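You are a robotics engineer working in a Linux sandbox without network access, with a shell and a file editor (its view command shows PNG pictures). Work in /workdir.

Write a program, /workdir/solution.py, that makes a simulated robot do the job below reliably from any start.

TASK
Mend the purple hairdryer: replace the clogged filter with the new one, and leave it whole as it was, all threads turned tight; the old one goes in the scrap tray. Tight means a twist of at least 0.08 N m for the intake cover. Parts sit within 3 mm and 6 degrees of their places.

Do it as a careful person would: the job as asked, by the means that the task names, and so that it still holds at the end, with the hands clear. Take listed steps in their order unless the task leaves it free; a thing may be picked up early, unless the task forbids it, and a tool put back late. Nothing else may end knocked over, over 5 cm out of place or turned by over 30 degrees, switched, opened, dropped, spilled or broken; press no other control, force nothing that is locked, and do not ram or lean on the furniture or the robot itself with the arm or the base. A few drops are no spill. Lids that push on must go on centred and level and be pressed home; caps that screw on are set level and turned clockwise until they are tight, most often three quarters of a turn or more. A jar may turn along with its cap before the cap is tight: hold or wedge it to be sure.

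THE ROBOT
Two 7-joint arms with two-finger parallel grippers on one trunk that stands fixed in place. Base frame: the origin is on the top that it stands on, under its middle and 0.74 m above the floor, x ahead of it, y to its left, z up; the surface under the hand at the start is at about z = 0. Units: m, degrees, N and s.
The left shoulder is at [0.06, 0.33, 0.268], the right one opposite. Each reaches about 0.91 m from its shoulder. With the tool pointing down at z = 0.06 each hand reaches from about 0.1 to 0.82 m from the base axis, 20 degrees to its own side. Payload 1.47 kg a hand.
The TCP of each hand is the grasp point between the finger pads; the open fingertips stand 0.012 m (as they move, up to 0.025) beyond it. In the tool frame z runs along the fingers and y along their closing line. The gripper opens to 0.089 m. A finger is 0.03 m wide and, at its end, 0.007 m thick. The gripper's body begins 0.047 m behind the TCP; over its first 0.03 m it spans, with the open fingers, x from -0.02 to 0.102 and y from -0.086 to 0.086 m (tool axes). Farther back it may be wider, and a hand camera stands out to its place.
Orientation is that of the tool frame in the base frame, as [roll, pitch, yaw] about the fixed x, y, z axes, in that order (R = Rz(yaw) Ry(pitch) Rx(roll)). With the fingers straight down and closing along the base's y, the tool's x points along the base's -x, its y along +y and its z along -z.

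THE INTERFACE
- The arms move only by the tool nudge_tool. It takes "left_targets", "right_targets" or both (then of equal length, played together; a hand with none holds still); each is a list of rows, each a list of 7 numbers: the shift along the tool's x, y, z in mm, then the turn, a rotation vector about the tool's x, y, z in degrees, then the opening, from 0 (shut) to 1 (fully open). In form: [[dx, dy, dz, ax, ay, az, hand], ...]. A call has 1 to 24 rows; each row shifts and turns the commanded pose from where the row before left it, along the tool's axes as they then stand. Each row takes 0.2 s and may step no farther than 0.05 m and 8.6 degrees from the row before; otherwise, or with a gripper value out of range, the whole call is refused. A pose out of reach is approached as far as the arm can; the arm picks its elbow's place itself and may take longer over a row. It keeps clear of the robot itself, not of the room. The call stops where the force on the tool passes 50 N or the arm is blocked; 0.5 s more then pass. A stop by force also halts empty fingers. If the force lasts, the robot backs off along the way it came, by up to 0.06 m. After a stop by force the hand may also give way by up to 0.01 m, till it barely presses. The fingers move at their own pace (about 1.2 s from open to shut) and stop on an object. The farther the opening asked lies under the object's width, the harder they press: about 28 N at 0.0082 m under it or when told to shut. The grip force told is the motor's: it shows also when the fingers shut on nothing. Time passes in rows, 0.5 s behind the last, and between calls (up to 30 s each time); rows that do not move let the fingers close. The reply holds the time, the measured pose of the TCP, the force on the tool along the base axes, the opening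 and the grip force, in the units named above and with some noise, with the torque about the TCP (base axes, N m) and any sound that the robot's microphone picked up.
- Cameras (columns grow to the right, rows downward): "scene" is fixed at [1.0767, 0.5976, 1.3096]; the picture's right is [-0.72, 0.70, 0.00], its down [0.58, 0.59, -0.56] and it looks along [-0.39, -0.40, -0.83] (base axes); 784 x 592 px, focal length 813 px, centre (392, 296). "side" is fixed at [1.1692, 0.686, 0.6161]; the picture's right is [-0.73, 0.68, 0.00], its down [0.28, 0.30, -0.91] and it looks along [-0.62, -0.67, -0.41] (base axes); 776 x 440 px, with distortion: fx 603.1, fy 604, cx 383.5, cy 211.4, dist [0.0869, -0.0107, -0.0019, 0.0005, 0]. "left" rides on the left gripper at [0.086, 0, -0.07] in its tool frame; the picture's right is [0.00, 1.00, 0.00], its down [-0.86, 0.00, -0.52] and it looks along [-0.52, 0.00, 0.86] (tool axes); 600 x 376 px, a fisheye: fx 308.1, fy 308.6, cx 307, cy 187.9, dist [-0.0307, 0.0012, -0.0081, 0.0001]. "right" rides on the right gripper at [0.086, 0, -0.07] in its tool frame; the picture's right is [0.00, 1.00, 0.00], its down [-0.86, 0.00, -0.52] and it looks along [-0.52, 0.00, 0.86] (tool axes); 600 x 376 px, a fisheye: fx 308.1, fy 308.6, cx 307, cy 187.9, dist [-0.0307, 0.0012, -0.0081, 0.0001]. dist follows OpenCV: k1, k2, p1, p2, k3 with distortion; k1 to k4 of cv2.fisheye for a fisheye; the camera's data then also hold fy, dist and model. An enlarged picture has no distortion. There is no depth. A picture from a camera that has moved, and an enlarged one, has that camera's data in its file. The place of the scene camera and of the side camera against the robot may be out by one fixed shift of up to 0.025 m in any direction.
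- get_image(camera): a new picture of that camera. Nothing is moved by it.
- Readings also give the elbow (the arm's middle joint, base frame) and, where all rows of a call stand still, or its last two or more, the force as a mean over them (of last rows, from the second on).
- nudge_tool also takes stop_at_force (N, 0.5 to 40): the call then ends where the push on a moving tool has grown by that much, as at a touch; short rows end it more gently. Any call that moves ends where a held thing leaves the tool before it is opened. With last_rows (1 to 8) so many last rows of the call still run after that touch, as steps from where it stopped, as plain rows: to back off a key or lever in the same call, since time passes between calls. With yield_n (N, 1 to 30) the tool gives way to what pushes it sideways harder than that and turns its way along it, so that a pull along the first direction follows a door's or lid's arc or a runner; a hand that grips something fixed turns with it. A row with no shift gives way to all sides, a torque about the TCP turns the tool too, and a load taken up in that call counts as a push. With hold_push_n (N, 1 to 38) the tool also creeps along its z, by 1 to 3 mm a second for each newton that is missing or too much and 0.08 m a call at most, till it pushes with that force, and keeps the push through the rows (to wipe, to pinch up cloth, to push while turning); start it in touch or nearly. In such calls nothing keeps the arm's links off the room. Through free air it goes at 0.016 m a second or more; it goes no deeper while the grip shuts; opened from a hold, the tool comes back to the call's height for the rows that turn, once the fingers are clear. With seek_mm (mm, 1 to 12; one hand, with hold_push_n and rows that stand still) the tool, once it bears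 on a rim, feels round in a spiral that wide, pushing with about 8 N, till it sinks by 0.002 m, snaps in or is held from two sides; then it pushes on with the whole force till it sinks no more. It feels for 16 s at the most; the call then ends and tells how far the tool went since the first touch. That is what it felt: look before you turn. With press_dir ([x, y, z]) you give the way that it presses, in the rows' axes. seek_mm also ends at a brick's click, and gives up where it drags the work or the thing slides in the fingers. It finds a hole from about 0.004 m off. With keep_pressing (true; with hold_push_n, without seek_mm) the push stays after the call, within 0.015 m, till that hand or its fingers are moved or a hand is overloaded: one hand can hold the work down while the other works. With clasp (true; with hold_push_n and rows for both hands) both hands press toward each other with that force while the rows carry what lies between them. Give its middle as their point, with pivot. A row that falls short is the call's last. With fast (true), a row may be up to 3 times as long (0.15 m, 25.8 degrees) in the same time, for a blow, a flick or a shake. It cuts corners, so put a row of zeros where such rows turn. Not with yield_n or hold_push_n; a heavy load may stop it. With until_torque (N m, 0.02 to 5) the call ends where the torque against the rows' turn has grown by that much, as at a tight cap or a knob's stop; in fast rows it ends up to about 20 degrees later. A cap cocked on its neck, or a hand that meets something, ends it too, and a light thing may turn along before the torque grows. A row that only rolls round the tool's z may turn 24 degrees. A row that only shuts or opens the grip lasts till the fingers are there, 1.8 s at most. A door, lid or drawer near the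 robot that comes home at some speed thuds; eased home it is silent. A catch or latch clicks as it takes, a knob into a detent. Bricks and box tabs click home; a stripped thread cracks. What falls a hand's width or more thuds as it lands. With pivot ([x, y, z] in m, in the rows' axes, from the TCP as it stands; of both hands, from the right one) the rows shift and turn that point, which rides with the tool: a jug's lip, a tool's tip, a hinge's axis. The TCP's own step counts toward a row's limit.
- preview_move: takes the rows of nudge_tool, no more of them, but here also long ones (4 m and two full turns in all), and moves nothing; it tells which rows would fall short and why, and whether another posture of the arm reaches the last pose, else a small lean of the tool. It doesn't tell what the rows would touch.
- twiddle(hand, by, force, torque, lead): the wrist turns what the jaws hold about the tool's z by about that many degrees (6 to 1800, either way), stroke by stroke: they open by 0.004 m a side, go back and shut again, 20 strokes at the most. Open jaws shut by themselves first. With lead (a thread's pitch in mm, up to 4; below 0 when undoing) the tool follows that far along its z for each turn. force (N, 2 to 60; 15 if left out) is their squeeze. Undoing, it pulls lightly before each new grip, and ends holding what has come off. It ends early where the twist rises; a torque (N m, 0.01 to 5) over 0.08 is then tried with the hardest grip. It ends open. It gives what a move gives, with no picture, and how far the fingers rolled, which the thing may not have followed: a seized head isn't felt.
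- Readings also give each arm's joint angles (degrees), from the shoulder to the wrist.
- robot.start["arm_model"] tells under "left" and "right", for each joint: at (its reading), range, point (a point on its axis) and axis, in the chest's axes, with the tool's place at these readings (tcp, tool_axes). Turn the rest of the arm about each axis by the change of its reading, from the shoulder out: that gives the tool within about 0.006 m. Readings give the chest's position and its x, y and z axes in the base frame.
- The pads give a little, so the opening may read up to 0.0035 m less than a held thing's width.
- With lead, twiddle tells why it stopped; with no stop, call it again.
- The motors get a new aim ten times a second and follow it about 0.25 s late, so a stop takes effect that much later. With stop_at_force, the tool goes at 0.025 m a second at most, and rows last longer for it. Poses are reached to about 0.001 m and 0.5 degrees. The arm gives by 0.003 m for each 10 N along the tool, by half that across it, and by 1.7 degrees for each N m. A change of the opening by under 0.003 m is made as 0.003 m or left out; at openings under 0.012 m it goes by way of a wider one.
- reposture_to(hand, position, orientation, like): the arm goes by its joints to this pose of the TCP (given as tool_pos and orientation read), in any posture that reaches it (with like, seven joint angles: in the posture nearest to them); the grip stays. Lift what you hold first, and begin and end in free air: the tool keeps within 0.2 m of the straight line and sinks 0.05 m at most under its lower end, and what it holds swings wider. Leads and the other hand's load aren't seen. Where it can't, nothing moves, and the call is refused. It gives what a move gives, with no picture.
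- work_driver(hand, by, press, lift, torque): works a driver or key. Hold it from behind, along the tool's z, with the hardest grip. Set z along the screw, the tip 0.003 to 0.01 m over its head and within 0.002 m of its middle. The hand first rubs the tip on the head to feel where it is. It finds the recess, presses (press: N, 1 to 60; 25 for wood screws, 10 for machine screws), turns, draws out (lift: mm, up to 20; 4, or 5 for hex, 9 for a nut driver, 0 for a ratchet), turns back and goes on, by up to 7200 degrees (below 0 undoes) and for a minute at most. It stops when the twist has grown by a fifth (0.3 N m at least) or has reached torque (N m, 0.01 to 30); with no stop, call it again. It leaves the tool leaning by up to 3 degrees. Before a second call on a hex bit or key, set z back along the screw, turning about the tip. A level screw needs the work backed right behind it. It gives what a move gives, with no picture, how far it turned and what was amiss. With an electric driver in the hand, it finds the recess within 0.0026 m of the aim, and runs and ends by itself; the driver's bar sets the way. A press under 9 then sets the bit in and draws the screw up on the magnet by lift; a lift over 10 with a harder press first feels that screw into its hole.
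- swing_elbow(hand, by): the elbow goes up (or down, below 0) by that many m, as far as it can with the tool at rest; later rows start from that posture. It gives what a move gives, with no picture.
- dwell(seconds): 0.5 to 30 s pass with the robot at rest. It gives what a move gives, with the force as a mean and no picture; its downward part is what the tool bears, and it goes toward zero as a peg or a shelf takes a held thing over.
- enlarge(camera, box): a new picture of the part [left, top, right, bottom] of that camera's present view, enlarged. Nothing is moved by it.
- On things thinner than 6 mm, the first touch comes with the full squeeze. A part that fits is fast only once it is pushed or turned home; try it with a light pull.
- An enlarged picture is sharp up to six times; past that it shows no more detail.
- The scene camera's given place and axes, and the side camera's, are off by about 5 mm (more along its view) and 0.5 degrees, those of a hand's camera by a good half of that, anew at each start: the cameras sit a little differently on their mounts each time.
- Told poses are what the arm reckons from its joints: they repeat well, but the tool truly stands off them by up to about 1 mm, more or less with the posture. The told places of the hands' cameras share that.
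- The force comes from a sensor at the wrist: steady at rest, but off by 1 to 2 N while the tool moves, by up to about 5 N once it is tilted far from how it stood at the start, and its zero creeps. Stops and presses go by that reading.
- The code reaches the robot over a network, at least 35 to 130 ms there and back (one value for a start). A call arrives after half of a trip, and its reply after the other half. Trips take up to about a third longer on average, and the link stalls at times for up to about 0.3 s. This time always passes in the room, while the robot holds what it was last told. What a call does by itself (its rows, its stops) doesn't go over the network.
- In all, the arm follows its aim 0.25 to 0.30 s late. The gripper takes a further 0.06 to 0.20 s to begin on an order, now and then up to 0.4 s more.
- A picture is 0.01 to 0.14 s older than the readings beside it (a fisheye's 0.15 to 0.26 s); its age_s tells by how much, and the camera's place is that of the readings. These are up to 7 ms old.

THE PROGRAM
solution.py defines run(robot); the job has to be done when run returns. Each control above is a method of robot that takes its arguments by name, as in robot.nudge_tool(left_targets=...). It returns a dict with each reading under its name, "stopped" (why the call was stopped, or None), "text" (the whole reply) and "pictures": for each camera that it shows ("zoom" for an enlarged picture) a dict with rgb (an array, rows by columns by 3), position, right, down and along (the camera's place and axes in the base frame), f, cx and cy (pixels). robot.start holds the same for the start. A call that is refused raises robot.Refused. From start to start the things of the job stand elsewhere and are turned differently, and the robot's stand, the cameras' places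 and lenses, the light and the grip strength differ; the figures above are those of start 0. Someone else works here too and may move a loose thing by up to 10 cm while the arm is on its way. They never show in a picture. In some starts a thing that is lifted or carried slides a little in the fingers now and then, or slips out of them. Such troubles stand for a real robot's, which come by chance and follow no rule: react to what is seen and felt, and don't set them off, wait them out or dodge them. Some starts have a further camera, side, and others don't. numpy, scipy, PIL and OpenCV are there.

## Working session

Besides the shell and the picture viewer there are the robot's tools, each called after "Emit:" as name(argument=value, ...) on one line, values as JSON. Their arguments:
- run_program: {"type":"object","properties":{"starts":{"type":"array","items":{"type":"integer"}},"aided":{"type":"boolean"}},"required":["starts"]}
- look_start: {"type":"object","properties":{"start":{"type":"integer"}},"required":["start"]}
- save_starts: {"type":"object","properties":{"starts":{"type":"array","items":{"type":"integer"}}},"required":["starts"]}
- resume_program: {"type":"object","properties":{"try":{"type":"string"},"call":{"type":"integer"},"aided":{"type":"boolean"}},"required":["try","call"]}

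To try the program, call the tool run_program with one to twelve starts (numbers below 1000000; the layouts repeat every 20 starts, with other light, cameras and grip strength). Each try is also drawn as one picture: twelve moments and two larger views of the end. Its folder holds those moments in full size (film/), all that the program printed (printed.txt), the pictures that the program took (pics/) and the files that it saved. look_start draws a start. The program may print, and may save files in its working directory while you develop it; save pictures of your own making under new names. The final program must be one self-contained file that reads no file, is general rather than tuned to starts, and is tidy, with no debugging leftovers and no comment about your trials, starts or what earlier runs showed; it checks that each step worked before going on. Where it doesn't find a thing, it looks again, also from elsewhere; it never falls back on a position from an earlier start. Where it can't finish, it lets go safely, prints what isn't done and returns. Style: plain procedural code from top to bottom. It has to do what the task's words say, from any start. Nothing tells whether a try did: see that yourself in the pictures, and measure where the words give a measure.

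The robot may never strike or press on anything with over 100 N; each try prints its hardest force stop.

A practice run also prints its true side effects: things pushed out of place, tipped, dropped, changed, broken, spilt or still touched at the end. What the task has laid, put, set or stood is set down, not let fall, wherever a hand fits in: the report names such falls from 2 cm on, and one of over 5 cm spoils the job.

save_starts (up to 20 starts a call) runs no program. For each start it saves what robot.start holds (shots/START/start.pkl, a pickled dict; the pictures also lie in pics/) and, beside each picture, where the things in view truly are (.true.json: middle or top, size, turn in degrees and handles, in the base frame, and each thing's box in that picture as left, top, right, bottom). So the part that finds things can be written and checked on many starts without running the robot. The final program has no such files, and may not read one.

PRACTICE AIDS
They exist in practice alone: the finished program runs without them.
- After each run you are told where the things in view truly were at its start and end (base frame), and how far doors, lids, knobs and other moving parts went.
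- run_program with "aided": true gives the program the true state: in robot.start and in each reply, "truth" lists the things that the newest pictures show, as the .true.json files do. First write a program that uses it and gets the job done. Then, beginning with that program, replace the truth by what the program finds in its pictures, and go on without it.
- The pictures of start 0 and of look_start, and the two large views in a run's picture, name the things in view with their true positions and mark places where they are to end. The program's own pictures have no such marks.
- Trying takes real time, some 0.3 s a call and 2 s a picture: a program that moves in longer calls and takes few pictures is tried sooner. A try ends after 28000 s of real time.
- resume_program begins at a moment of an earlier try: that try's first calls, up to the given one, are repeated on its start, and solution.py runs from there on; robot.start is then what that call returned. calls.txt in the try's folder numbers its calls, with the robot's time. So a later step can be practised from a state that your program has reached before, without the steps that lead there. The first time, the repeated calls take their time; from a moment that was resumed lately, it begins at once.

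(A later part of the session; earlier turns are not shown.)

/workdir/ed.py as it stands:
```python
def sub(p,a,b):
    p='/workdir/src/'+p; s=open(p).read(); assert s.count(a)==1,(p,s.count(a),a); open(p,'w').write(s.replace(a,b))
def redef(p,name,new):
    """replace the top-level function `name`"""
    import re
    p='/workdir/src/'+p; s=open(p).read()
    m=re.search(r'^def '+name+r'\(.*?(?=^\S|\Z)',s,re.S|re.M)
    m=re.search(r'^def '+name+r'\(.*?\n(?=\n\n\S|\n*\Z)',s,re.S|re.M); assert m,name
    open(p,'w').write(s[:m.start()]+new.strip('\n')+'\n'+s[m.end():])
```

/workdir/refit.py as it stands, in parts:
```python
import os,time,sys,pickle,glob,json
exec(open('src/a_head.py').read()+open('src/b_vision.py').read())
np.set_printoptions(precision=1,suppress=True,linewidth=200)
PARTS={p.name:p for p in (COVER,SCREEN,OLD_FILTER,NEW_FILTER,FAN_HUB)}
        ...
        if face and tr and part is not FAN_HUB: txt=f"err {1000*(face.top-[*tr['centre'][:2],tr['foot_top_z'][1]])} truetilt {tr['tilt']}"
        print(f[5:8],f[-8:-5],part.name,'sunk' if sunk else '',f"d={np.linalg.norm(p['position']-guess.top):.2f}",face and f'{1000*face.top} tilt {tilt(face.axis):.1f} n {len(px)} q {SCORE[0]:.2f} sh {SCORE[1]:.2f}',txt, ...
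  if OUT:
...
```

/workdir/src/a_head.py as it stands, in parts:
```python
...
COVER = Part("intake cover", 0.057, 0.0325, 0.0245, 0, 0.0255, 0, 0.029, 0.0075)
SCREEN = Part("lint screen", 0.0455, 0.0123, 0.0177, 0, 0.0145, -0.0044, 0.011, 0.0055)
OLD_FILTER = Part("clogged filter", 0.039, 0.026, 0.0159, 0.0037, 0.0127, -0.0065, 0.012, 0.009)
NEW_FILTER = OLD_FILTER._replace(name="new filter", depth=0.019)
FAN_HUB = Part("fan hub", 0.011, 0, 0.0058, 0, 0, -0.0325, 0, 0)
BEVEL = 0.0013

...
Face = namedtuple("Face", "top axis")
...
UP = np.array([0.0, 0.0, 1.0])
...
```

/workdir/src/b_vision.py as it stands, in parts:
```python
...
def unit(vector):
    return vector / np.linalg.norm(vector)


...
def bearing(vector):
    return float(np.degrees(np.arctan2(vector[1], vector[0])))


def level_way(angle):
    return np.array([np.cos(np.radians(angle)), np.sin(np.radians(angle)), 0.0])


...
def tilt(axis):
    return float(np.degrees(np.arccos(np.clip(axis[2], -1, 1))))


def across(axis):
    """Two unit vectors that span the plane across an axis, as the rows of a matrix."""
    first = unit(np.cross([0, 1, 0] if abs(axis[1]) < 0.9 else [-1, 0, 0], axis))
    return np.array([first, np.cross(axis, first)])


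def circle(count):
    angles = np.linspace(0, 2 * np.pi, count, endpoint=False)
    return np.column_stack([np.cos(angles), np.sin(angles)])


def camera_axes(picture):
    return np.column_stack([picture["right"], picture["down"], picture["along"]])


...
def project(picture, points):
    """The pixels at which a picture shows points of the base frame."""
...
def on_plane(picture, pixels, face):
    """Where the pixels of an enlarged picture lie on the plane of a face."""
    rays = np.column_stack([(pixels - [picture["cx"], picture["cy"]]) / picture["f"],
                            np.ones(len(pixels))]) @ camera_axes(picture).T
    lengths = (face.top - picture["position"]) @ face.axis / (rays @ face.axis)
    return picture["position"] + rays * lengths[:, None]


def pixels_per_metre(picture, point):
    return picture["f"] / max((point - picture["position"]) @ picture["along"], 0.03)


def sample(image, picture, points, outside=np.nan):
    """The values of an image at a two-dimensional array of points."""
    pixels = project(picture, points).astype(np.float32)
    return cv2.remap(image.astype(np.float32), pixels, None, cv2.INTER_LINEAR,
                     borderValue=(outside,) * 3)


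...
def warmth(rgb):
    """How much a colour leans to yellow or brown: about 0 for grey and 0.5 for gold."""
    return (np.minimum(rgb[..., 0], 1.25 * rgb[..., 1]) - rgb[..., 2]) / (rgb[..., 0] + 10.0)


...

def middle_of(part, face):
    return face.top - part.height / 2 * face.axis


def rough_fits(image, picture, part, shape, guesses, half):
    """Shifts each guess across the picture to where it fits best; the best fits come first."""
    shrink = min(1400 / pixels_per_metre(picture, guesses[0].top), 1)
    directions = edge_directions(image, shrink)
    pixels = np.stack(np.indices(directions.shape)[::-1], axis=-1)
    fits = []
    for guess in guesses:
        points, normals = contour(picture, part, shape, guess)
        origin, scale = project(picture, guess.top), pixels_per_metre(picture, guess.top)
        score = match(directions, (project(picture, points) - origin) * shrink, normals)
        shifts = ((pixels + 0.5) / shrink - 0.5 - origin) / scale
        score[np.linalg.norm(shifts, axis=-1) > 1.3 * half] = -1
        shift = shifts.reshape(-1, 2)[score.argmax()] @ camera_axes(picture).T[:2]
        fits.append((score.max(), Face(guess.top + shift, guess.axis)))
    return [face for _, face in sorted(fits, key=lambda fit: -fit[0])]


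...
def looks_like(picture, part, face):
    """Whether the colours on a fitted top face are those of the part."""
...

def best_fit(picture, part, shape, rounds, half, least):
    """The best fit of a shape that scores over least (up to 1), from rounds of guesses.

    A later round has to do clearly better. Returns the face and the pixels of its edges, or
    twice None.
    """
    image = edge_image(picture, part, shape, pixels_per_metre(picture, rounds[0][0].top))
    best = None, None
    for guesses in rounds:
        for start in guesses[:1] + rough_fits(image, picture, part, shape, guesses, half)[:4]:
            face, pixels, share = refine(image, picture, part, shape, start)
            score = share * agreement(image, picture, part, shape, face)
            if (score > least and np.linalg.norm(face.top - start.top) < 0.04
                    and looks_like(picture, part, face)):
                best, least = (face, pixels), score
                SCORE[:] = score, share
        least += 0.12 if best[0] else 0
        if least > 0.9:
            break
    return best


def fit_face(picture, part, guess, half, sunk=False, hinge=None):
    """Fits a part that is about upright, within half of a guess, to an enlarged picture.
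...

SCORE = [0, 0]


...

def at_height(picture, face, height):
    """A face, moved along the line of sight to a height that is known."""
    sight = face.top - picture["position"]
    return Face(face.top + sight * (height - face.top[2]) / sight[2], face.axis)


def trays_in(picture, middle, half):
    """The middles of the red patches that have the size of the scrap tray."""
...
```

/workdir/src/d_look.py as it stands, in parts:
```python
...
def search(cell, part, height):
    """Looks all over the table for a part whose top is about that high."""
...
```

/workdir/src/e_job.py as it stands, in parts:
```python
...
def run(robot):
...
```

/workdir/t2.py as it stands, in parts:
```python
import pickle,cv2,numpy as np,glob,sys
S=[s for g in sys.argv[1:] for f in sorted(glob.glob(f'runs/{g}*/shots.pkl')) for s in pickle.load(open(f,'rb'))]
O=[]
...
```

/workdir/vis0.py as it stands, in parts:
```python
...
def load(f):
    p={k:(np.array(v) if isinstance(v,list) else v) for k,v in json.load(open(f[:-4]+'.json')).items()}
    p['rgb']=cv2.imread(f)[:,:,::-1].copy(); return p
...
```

View /workdir/m.png

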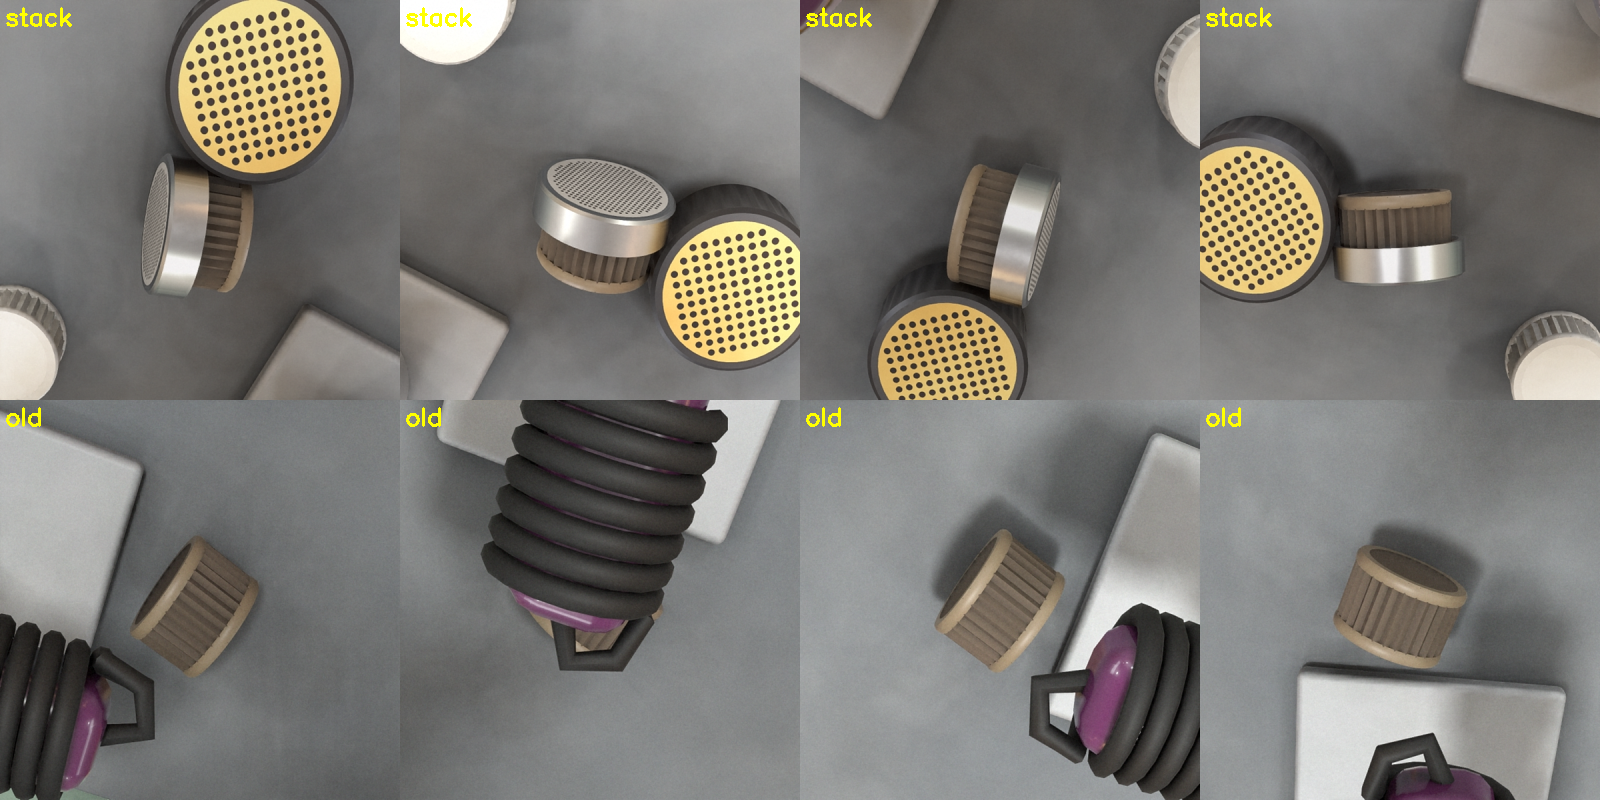

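```bash
cd /workdir && cat > p1.py <<'EOF'
from ed import *
sub('a_head.py','''BEVEL = 0.0013''','''STACK = SCREEN._replace(name="lint screen with the old filter in it", height=0.0281)
BEVEL = 0.0013''')
sub('b_vision.py','''def camera_axes(picture):''','''def middle_of(part, face):
    return face.top - part.height / 2 * face.axis


def foot_of(part, face):
    """The face at the other end of a part."""
    return Face(face.top - part.height * face.axis, -face.axis)


def fallen(face):
    return tilt(face.axis) > 55


def fallen_body(part):
    """The shape of a part that has fallen over; the screen has the old filter stuck in it."""
    return STACK if part is SCREEN else part


def camera_axes(picture):''')
sub('b_vision.py','''def middle_of(part, face):
    return face.top - part.height / 2 * face.axis


def rough_fits''','''def rough_fits''')
redef('b_vision.py','contour','''
def cylinder_edges(picture, part, shape, face):
    """Points on the edges that a picture shows of a part, and the ways in which these run.

    The shape is "ring" for the circle on its top face, "outline" for its whole body, and
    "head" for the upper end of a filter whose foot is hidden.
    """
    spokes = circle(90) @ across(face.axis)
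    sight = picture["position"] - face.top
    radius, foot = part.width / 2, part.height
    core = radius - 0.0007 if part.collar else radius
    wall = spokes @ sight > radius
    top, bottom = sight @ face.axis > 0, sight @ face.axis < -foot
    # Each arc has a radius, a depth under the top, a rounding, and the spokes on which it shows.
    arcs = [(part.ring, 0, 0, np.full(90, top))] if shape == "ring" or part.collar else []
    if shape != "ring":
        arcs += [(radius - BEVEL, BEVEL, BEVEL, wall != top)]
    if shape == "outline":
        arcs += [(radius - BEVEL, foot - BEVEL, BEVEL, wall != bottom)]
    if shape != "ring" and part.collar and top:
        arcs += [(radius - BEVEL, part.collar - BEVEL, BEVEL, wall), (core, 0, 0, wall)]
    if shape == "outline" and part.collar and top:
        arcs += [(core, foot - part.collar, 0, wall)]
    if shape == "outline" and not part.collar:
        arcs += [(radius, 0 if top else foot, 0, wall & (top or bottom))]
    points, ways = [], []
    for arc_radius, depth, rounding, shown in arcs:
        arc = face.top + arc_radius * spokes[shown] - depth * face.axis
        ways.append(np.cross(face.axis, spokes[shown]))
        out = np.cross(ways[-1], sight)
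        out *= np.sign(np.sum(out * spokes[shown], axis=1, keepdims=True))
        points.append(arc + rounding * out / np.linalg.norm(out, axis=1, keepdims=True))
    if shape == "outline" and 60 < tilt(face.axis) < 120:
        depths = np.arange(0.002, foot - 0.001, 0.001)[:, None]
        for spoke in spokes[wall != np.roll(wall, 1)]:
            points.append(face.top + core * spoke - depths * face.axis)
            ways.append(0 * depths + face.axis)
    return np.concatenate(points), np.concatenate(ways)


def hidden(picture, points, part, face):
    """Which points a part hides from the camera."""
    sight = unit(picture["position"] - face.top)
    rays = points[:, None] + np.linspace(0.002, 0.05, 17)[:, None] * sight - middle_of(part, face)
    return ((np.abs(rays @ face.axis) < part.height / 2)
            & (np.linalg.norm(np.cross(rays, face.axis), axis=-1) < part.width / 2)).any(axis=1)


def contour(picture, part, shape, face):
    """Points on the edges that a picture shows of a part, and their normals in the picture."""
    if part is STACK:
        pieces = (SCREEN, face), (OLD_FILTER, foot_of(STACK, face))
        edges = [np.stack(cylinder_edges(picture, piece, shape, end)) for piece, end in pieces]
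        points, ways = np.concatenate([own[:, ~hidden(picture, own[0], *other)]
                                       for own, other in zip(edges, pieces[::-1])], axis=1)
    else:
        points, ways = cylinder_edges(picture, part, shape, face)
    along = project(picture, points + 1e-4 * ways) - project(picture, points)
    return points, along[:, ::-1] * [1, -1] / np.linalg.norm(along, axis=1, keepdims=True)
''')
sub('b_vision.py','''def best_fit(picture''','''def looks_like_fallen(picture, part, face):
    """Whether the colours inside the outline of a fallen part are those of the part."""
    def colours(depth):
        points = face.top - depth * face.axis + 0.01 * circle(24) @ across(face.axis)
        rgb = sample(picture["rgb"], picture, points[None], outside=0)
        return np.median(warmth(rgb)), np.median(rgb.mean(axis=-1))

    warm, light = colours(part.height - 0.007)
    if part is COVER:
        facing = unit(picture["position"] - face.top) @ face.axis > 0.1
        return (colours(0)[0] > 0.3) == facing or tilt(face.axis) > 135
    if part is NEW_FILTER:
        return warm < 0.25 and light > 60
    return warm > 0.1 and light < 170


def best_fit(picture''')
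sub('b_vision.py','''                    and looks_like(picture, part, face)):''','''                    and (looks_like_fallen if fallen(start) else looks_like)(picture, part, face)):''')
sub('b_vision.py','''SCORE = [0, 0]
''','''def fit_fallen(picture, part, place, half):
    """Fits a part that lies on its side or stands on its head, within half of a place."""
    body = fallen_body(part)
    slopes = (0, 0.2) if body is STACK else (0,)
    axes = [unit(level_way(angle) + slope * UP) for angle in range(0, 360, 10) for slope in slopes]
    middle = np.array([*place[:2], 0.006 + body.width / 2])
    guesses = [Face(middle + body.height / 2 * axis, axis) for axis in axes]
    if not part.collar:
        guesses.append(Face(np.array([*place[:2], 0.006]), -UP))
    return best_fit(picture, body, "outline", [guesses], half, 0.3)[0]


SCORE = [0, 0]
''')
EOF
python3 p1.py; cat > t3.py <<'EOF'
from refit import *
S=[s for g in sys.argv[1:] for f in sorted(glob.glob(f'runs/{g}*/shots.pkl')) for s in pickle.load(open(f,'rb'))]
O=[]; rng=np.random.default_rng(0)
for tag,p,T in S:
    part={'stack':SCREEN,'old':OLD_FILTER}.get(tag) or PARTS[tag]; x=T.get('clogged filter' if tag=='stack' else part.name)
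    c=on_plane(p,np.array([p['rgb'].shape[1::-1]])/2,Face(0.025*UP,UP))[0]
    t=time.time(); SCORE[:]=0,0; face=fit_fallen(p,part,c+[*rng.uniform(-.015,.015,2),0],0.035); t=time.time()-t
    im=p['rgb'].copy(); body=fallen_body(part); txt=''
    if face:
        for q in project(p,contour(p,body,'outline',face)[0]): cv2.circle(im,(int(q[0]),int(q[1])),2,(255,0,0),-1)
        q=project(p,face.top); cv2.circle(im,(int(q[0]),int(q[1])),6,(0,255,0),-1)
        txt=f'mid {1000*middle_of(body,face)} tilt {tilt(face.axis):.0f} az {bearing(face.axis):.0f} q {SCORE[0]:.2f}'
    others=[]
    for q in (COVER,SCREEN,OLD_FILTER,NEW_FILTER):
        SCORE[:]=0,0
        if q is not part and fit_fallen(p,q,c,0.035): others.append(f'{q.name[:3]}{SCORE[0]:.2f}')
        f=fit_face(p,q,Face(np.array([*c[:2],q.height+.006]),UP),0.035)[0]
        if f: others.append(f'UP{q.name[:3]}{SCORE[0]:.2f}/z{1000*f.top[2]:.0f}/t{tilt(f.axis):.0f}')
    print(tag,txt,x and (x['centre'],x['tilt']),f'{t:.1f}s',*others)
    im=cv2.resize(im,(400,400),interpolation=cv2.INTER_AREA); cv2.putText(im,tag,(5,25),0,0.8,(255,255,0),2); O.append(im)
O+=[0*O[0]]*(-len(O)%4); cv2.imwrite('m.png',np.vstack([np.hstack(O[i:i+4]) for i in range(0,len(O),4)])[...,::-1])
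EOF
python3 t3.py 036 038; python3 - <<'EOF'
import json,glob
j=json.load(open(sorted(glob.glob('/workdir/shots/0/pics/*scene.true.json'))[0])); j=j['things'] if isinstance(j,dict) else j
for x in j:
    if any(k in x['name'] for k in ('holder','hairdr','board','tray','leaflet')): print({k:v for k,v in x.items() if k!='box'})
EOF
```

```text
stack mid [ 394.7 -248.9   27.7] tilt 80 az -29 q 0.52 ([0.395, -0.247, 0.03], 79) 0.9s UPint0.84/z40/t0 new0.40
stack mid [ 393.9 -249.2   23.7] tilt 79 az -29 q 0.52 ([0.395, -0.247, 0.03], 79) 0.8s
stack mid [ 396.1 -248.4   29.6] tilt 79 az -28 q 0.71 ([0.395, -0.247, 0.03], 79) 1.2s clo0.45 new0.45
stack mid [ 394.5 -250.5   29.2] tilt 79 az -29 q 0.44 ([0.395, -0.247, 0.03], 79) 0.8s UPint0.54/z39/t35 clo0.37
old mid [386.   52.3  24.7] tilt 91 az 162 q 0.70 ([0.385, 0.049, 0.028], 90) 0.6s new0.70
old  ([0.385, 0.049, 0.028], 90) 0.6s
old mid [387.1  45.    9.9] tilt 93 az -18 q 0.55 ([0.385, 0.049, 0.028], 90) 0.5s new0.70
old mid [384.1  50.5  35.2] tilt 88 az -18 q 0.63 ([0.385, 0.049, 0.028], 90) 0.5s lin0.34 new0.63
{'name': 'purple hairdryer', 'centre': [0.491, 0.064, 0.093], 'size': [0.196, 0.072, 0.15], 'yaw': 180.0, 'tilt': 0, 'foot_top_z': [0.017, 0.168]}
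{'name': 'dryer holder', 'centre': [0.509, 0.064, 0.07], 'size': [0.19, 0.1, 0.124], 'yaw': -180.0, 'tilt': 0, 'foot_top_z': [0.008, 0.133]}
{'name': 'dryer service board', 'centre': [0.584, -0.031, 0.004], 'size': [0.65, 0.34, 0.008], 'yaw': -180.0, 'tilt': 0, 'foot_top_z': [0.0, 0.008]}
{'name': 'scrap tray', 'centre': [0.149, 0.096, 0.012], 'size': [0.1, 0.09, 0.024], 'yaw': 154.0, 'tilt': 0, 'foot_top_z': [0.0, 0.024]}
```

```bash
cd /workdir && python3 refit.py all runs/029_start10[3-6] runs/028_start17 > before.txt; cat > p1.py <<'EOF'
from ed import *
sub('b_vision.py','''        fits.append((score.max(), Face(guess.top + shift, guess.axis)))
''','''        face = Face(guess.top + shift, guess.axis)
        fits.append((score.max(), at_height(picture, face, guess.top[2])))
''')
sub('b_vision.py','''def at_height(picture, face, height):
    """A face, moved along the line of sight to a height that is known."""
    sight = face.top - picture["position"]
    return Face(face.top + sight * (height - face.top[2]) / sight[2], face.axis)


''','')
sub('b_vision.py','''def pixels_per_metre(''','''def at_height(picture, face, height):
    """A face, moved along the line of sight to a height that is known."""
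    sight = face.top - picture["position"]
    return Face(face.top + sight * (height - face.top[2]) / sight[2], face.axis)


def pixels_per_metre(''')
EOF
python3 p1.py; python3 t3.py 036 038;  python3 refit.py all runs/029_start10[3-6] runs/028_start17 > after.txt; cat > cmp.py <<'EOF'
import re,sys
A,B=[open(f).read().split('\n') for f in ('before.txt','after.txt')]
q=lambda l: float((re.search(r' q ([0-9.]+)',l) or [0,0])[1])
print(len(A),sum(map(q,A))/len(A),sum(map(q,B))/len(B))
for a,b in zip(A,B):
    if abs(q(a)-q(b))>0.06: print('-',a[:130]); print('+',b[:130])
EOF
python3 cmp.py
```

```text
stack mid [ 394.7 -248.9   28.1] tilt 80 az -29 q 0.51 ([0.395, -0.247, 0.03], 79) 0.9s int0.41 UPint0.84/z40/t0 new0.39
stack mid [ 393.8 -249.2   23.5] tilt 79 az -29 q 0.52 ([0.395, -0.247, 0.03], 79) 0.8s new0.33
stack mid [ 396.1 -248.5   29.5] tilt 79 az -28 q 0.70 ([0.395, -0.247, 0.03], 79) 0.8s clo0.48 new0.48
stack mid [ 394.7 -250.7   30.5] tilt 77 az -29 q 0.39 ([0.395, -0.247, 0.03], 79) 0.9s UPint0.54/z39/t35 clo0.47 new0.47
old mid [386.5  49.7  32.6] tilt 89 az 163 q 0.69 ([0.385, 0.049, 0.028], 90) 0.5s new0.68
old  ([0.385, 0.049, 0.028], 90) 0.5s
old mid [386.4  48.2  19.8] tilt 91 az -18 q 0.63 ([0.385, 0.049, 0.028], 90) 0.5s new0.73
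old mid [384.1  50.5  35.2] tilt 88 az -18 q 0.64 ([0.385, 0.049, 0.028], 90) 0.5s lin0.33 new0.59
293 0.8685324232081911 0.8229032258064517Traceback (most recent call last):
  File "/workdir/refit.py", line 28, in <module>
    t=time.time(); face,px=fit_face(p,part,guess,half,sunk,p['hinge']); t=time.time()-t
                           ~~~~~~~~^^^^^^^^^^^^^^^^^^^^^^^^^^^^^^^^^^^
  File "<string>", line 500, in fit_face
  File "<string>", line 469, in best_fit
  File "<string>", line 394, in refine
  File "<string>", line 374, in nearest_edges
cv2.error: OpenCV(4.12.0) /io/opencv/modules/imgproc/src/imgwarp.cpp:1703: error: (-215:Assertion failed) !_map1.empty() in function 'remap'
```

```bash
cd /workdir && ls && wc -l src/* && cat mk.sh ed.py sm.sh ex.sh
```

```text
__pycache__
after.txt
before.txt
body.py
cal5.npy
cmp.py
e0.py
e1.py
ed.py
ex.sh
lib0.py
lib1.py
lst.py
m.png
m0.png
m1.png
m2.png
m3.png
mk.sh
mont.py
p1.py
pics
refit.py
runs
shots
sm.sh
solution.py
src
src_v1
src_v2
start0
t1.py
t2.py
t3.py
t4.py
t5.py
t6.py
t7.py
t8.py
t9.py
vis0.py
   50 src/a_head.py
  511 src/b_vision.py
  243 src/c_motion.py
  214 src/d_look.py
  440 src/e_job.py
   54 src/z_dev.py
 1512 total
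#!/bin/bash
cd /workdir
if [ "$1" = dev ]; then cat src/[a-y]_*.py src/z_dev.py > solution.py; else cat src/[a-y]_*.py > solution.py; fi
python3 -m py_compile solution.py && wc -l solution.py
def sub(p,a,b):
    p='/workdir/src/'+p; s=open(p).read(); assert s.count(a)==1,(p,s.count(a),a); open(p,'w').write(s.replace(a,b))
def redef(p,name,new):
    """replace the top-level function `name`"""
    import re
    p='/workdir/src/'+p; s=open(p).read()
    m=re.search(r'^def '+name+r'\(.*?(?=^\S|\Z)',s,re.S|re.M)
    m=re.search(r'^def '+name+r'\(.*?\n(?=\n\n\S|\n*\Z)',s,re.S|re.M); assert m,name
    open(p,'w').write(s[:m.start()]+new.strip('\n')+'\n'+s[m.end():])
#!/bin/bash
# summary of runs: only the unusual lines
for d in "$@"; do echo "== $d"; grep -E "trying|Stopped|Not done|while|Error|error|PULL|heard|None T|None  |RIGHT|lowered (intake|lint|new).* (1[6-9][0-9].[0-9 ]|18[0-9]. *)\] *([5-9]|[1-3][0-9])\." $d/printed.txt | grep -v preview | sed -E 's/\[[-0-9., ]*\] F.* w [0-9.]+//' | cut -c1-${W:-150} | uniq -f2 -c | cut -c5- | head -${H:-14}; done
#!/bin/bash
# usage: ex.sh file  -> solution.py = library + dev hooks + experiment
cd /workdir; cat src/[a-y]_*.py src/z_dev.py $1 > solution.py; python3 -m py_compile solution.py
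```

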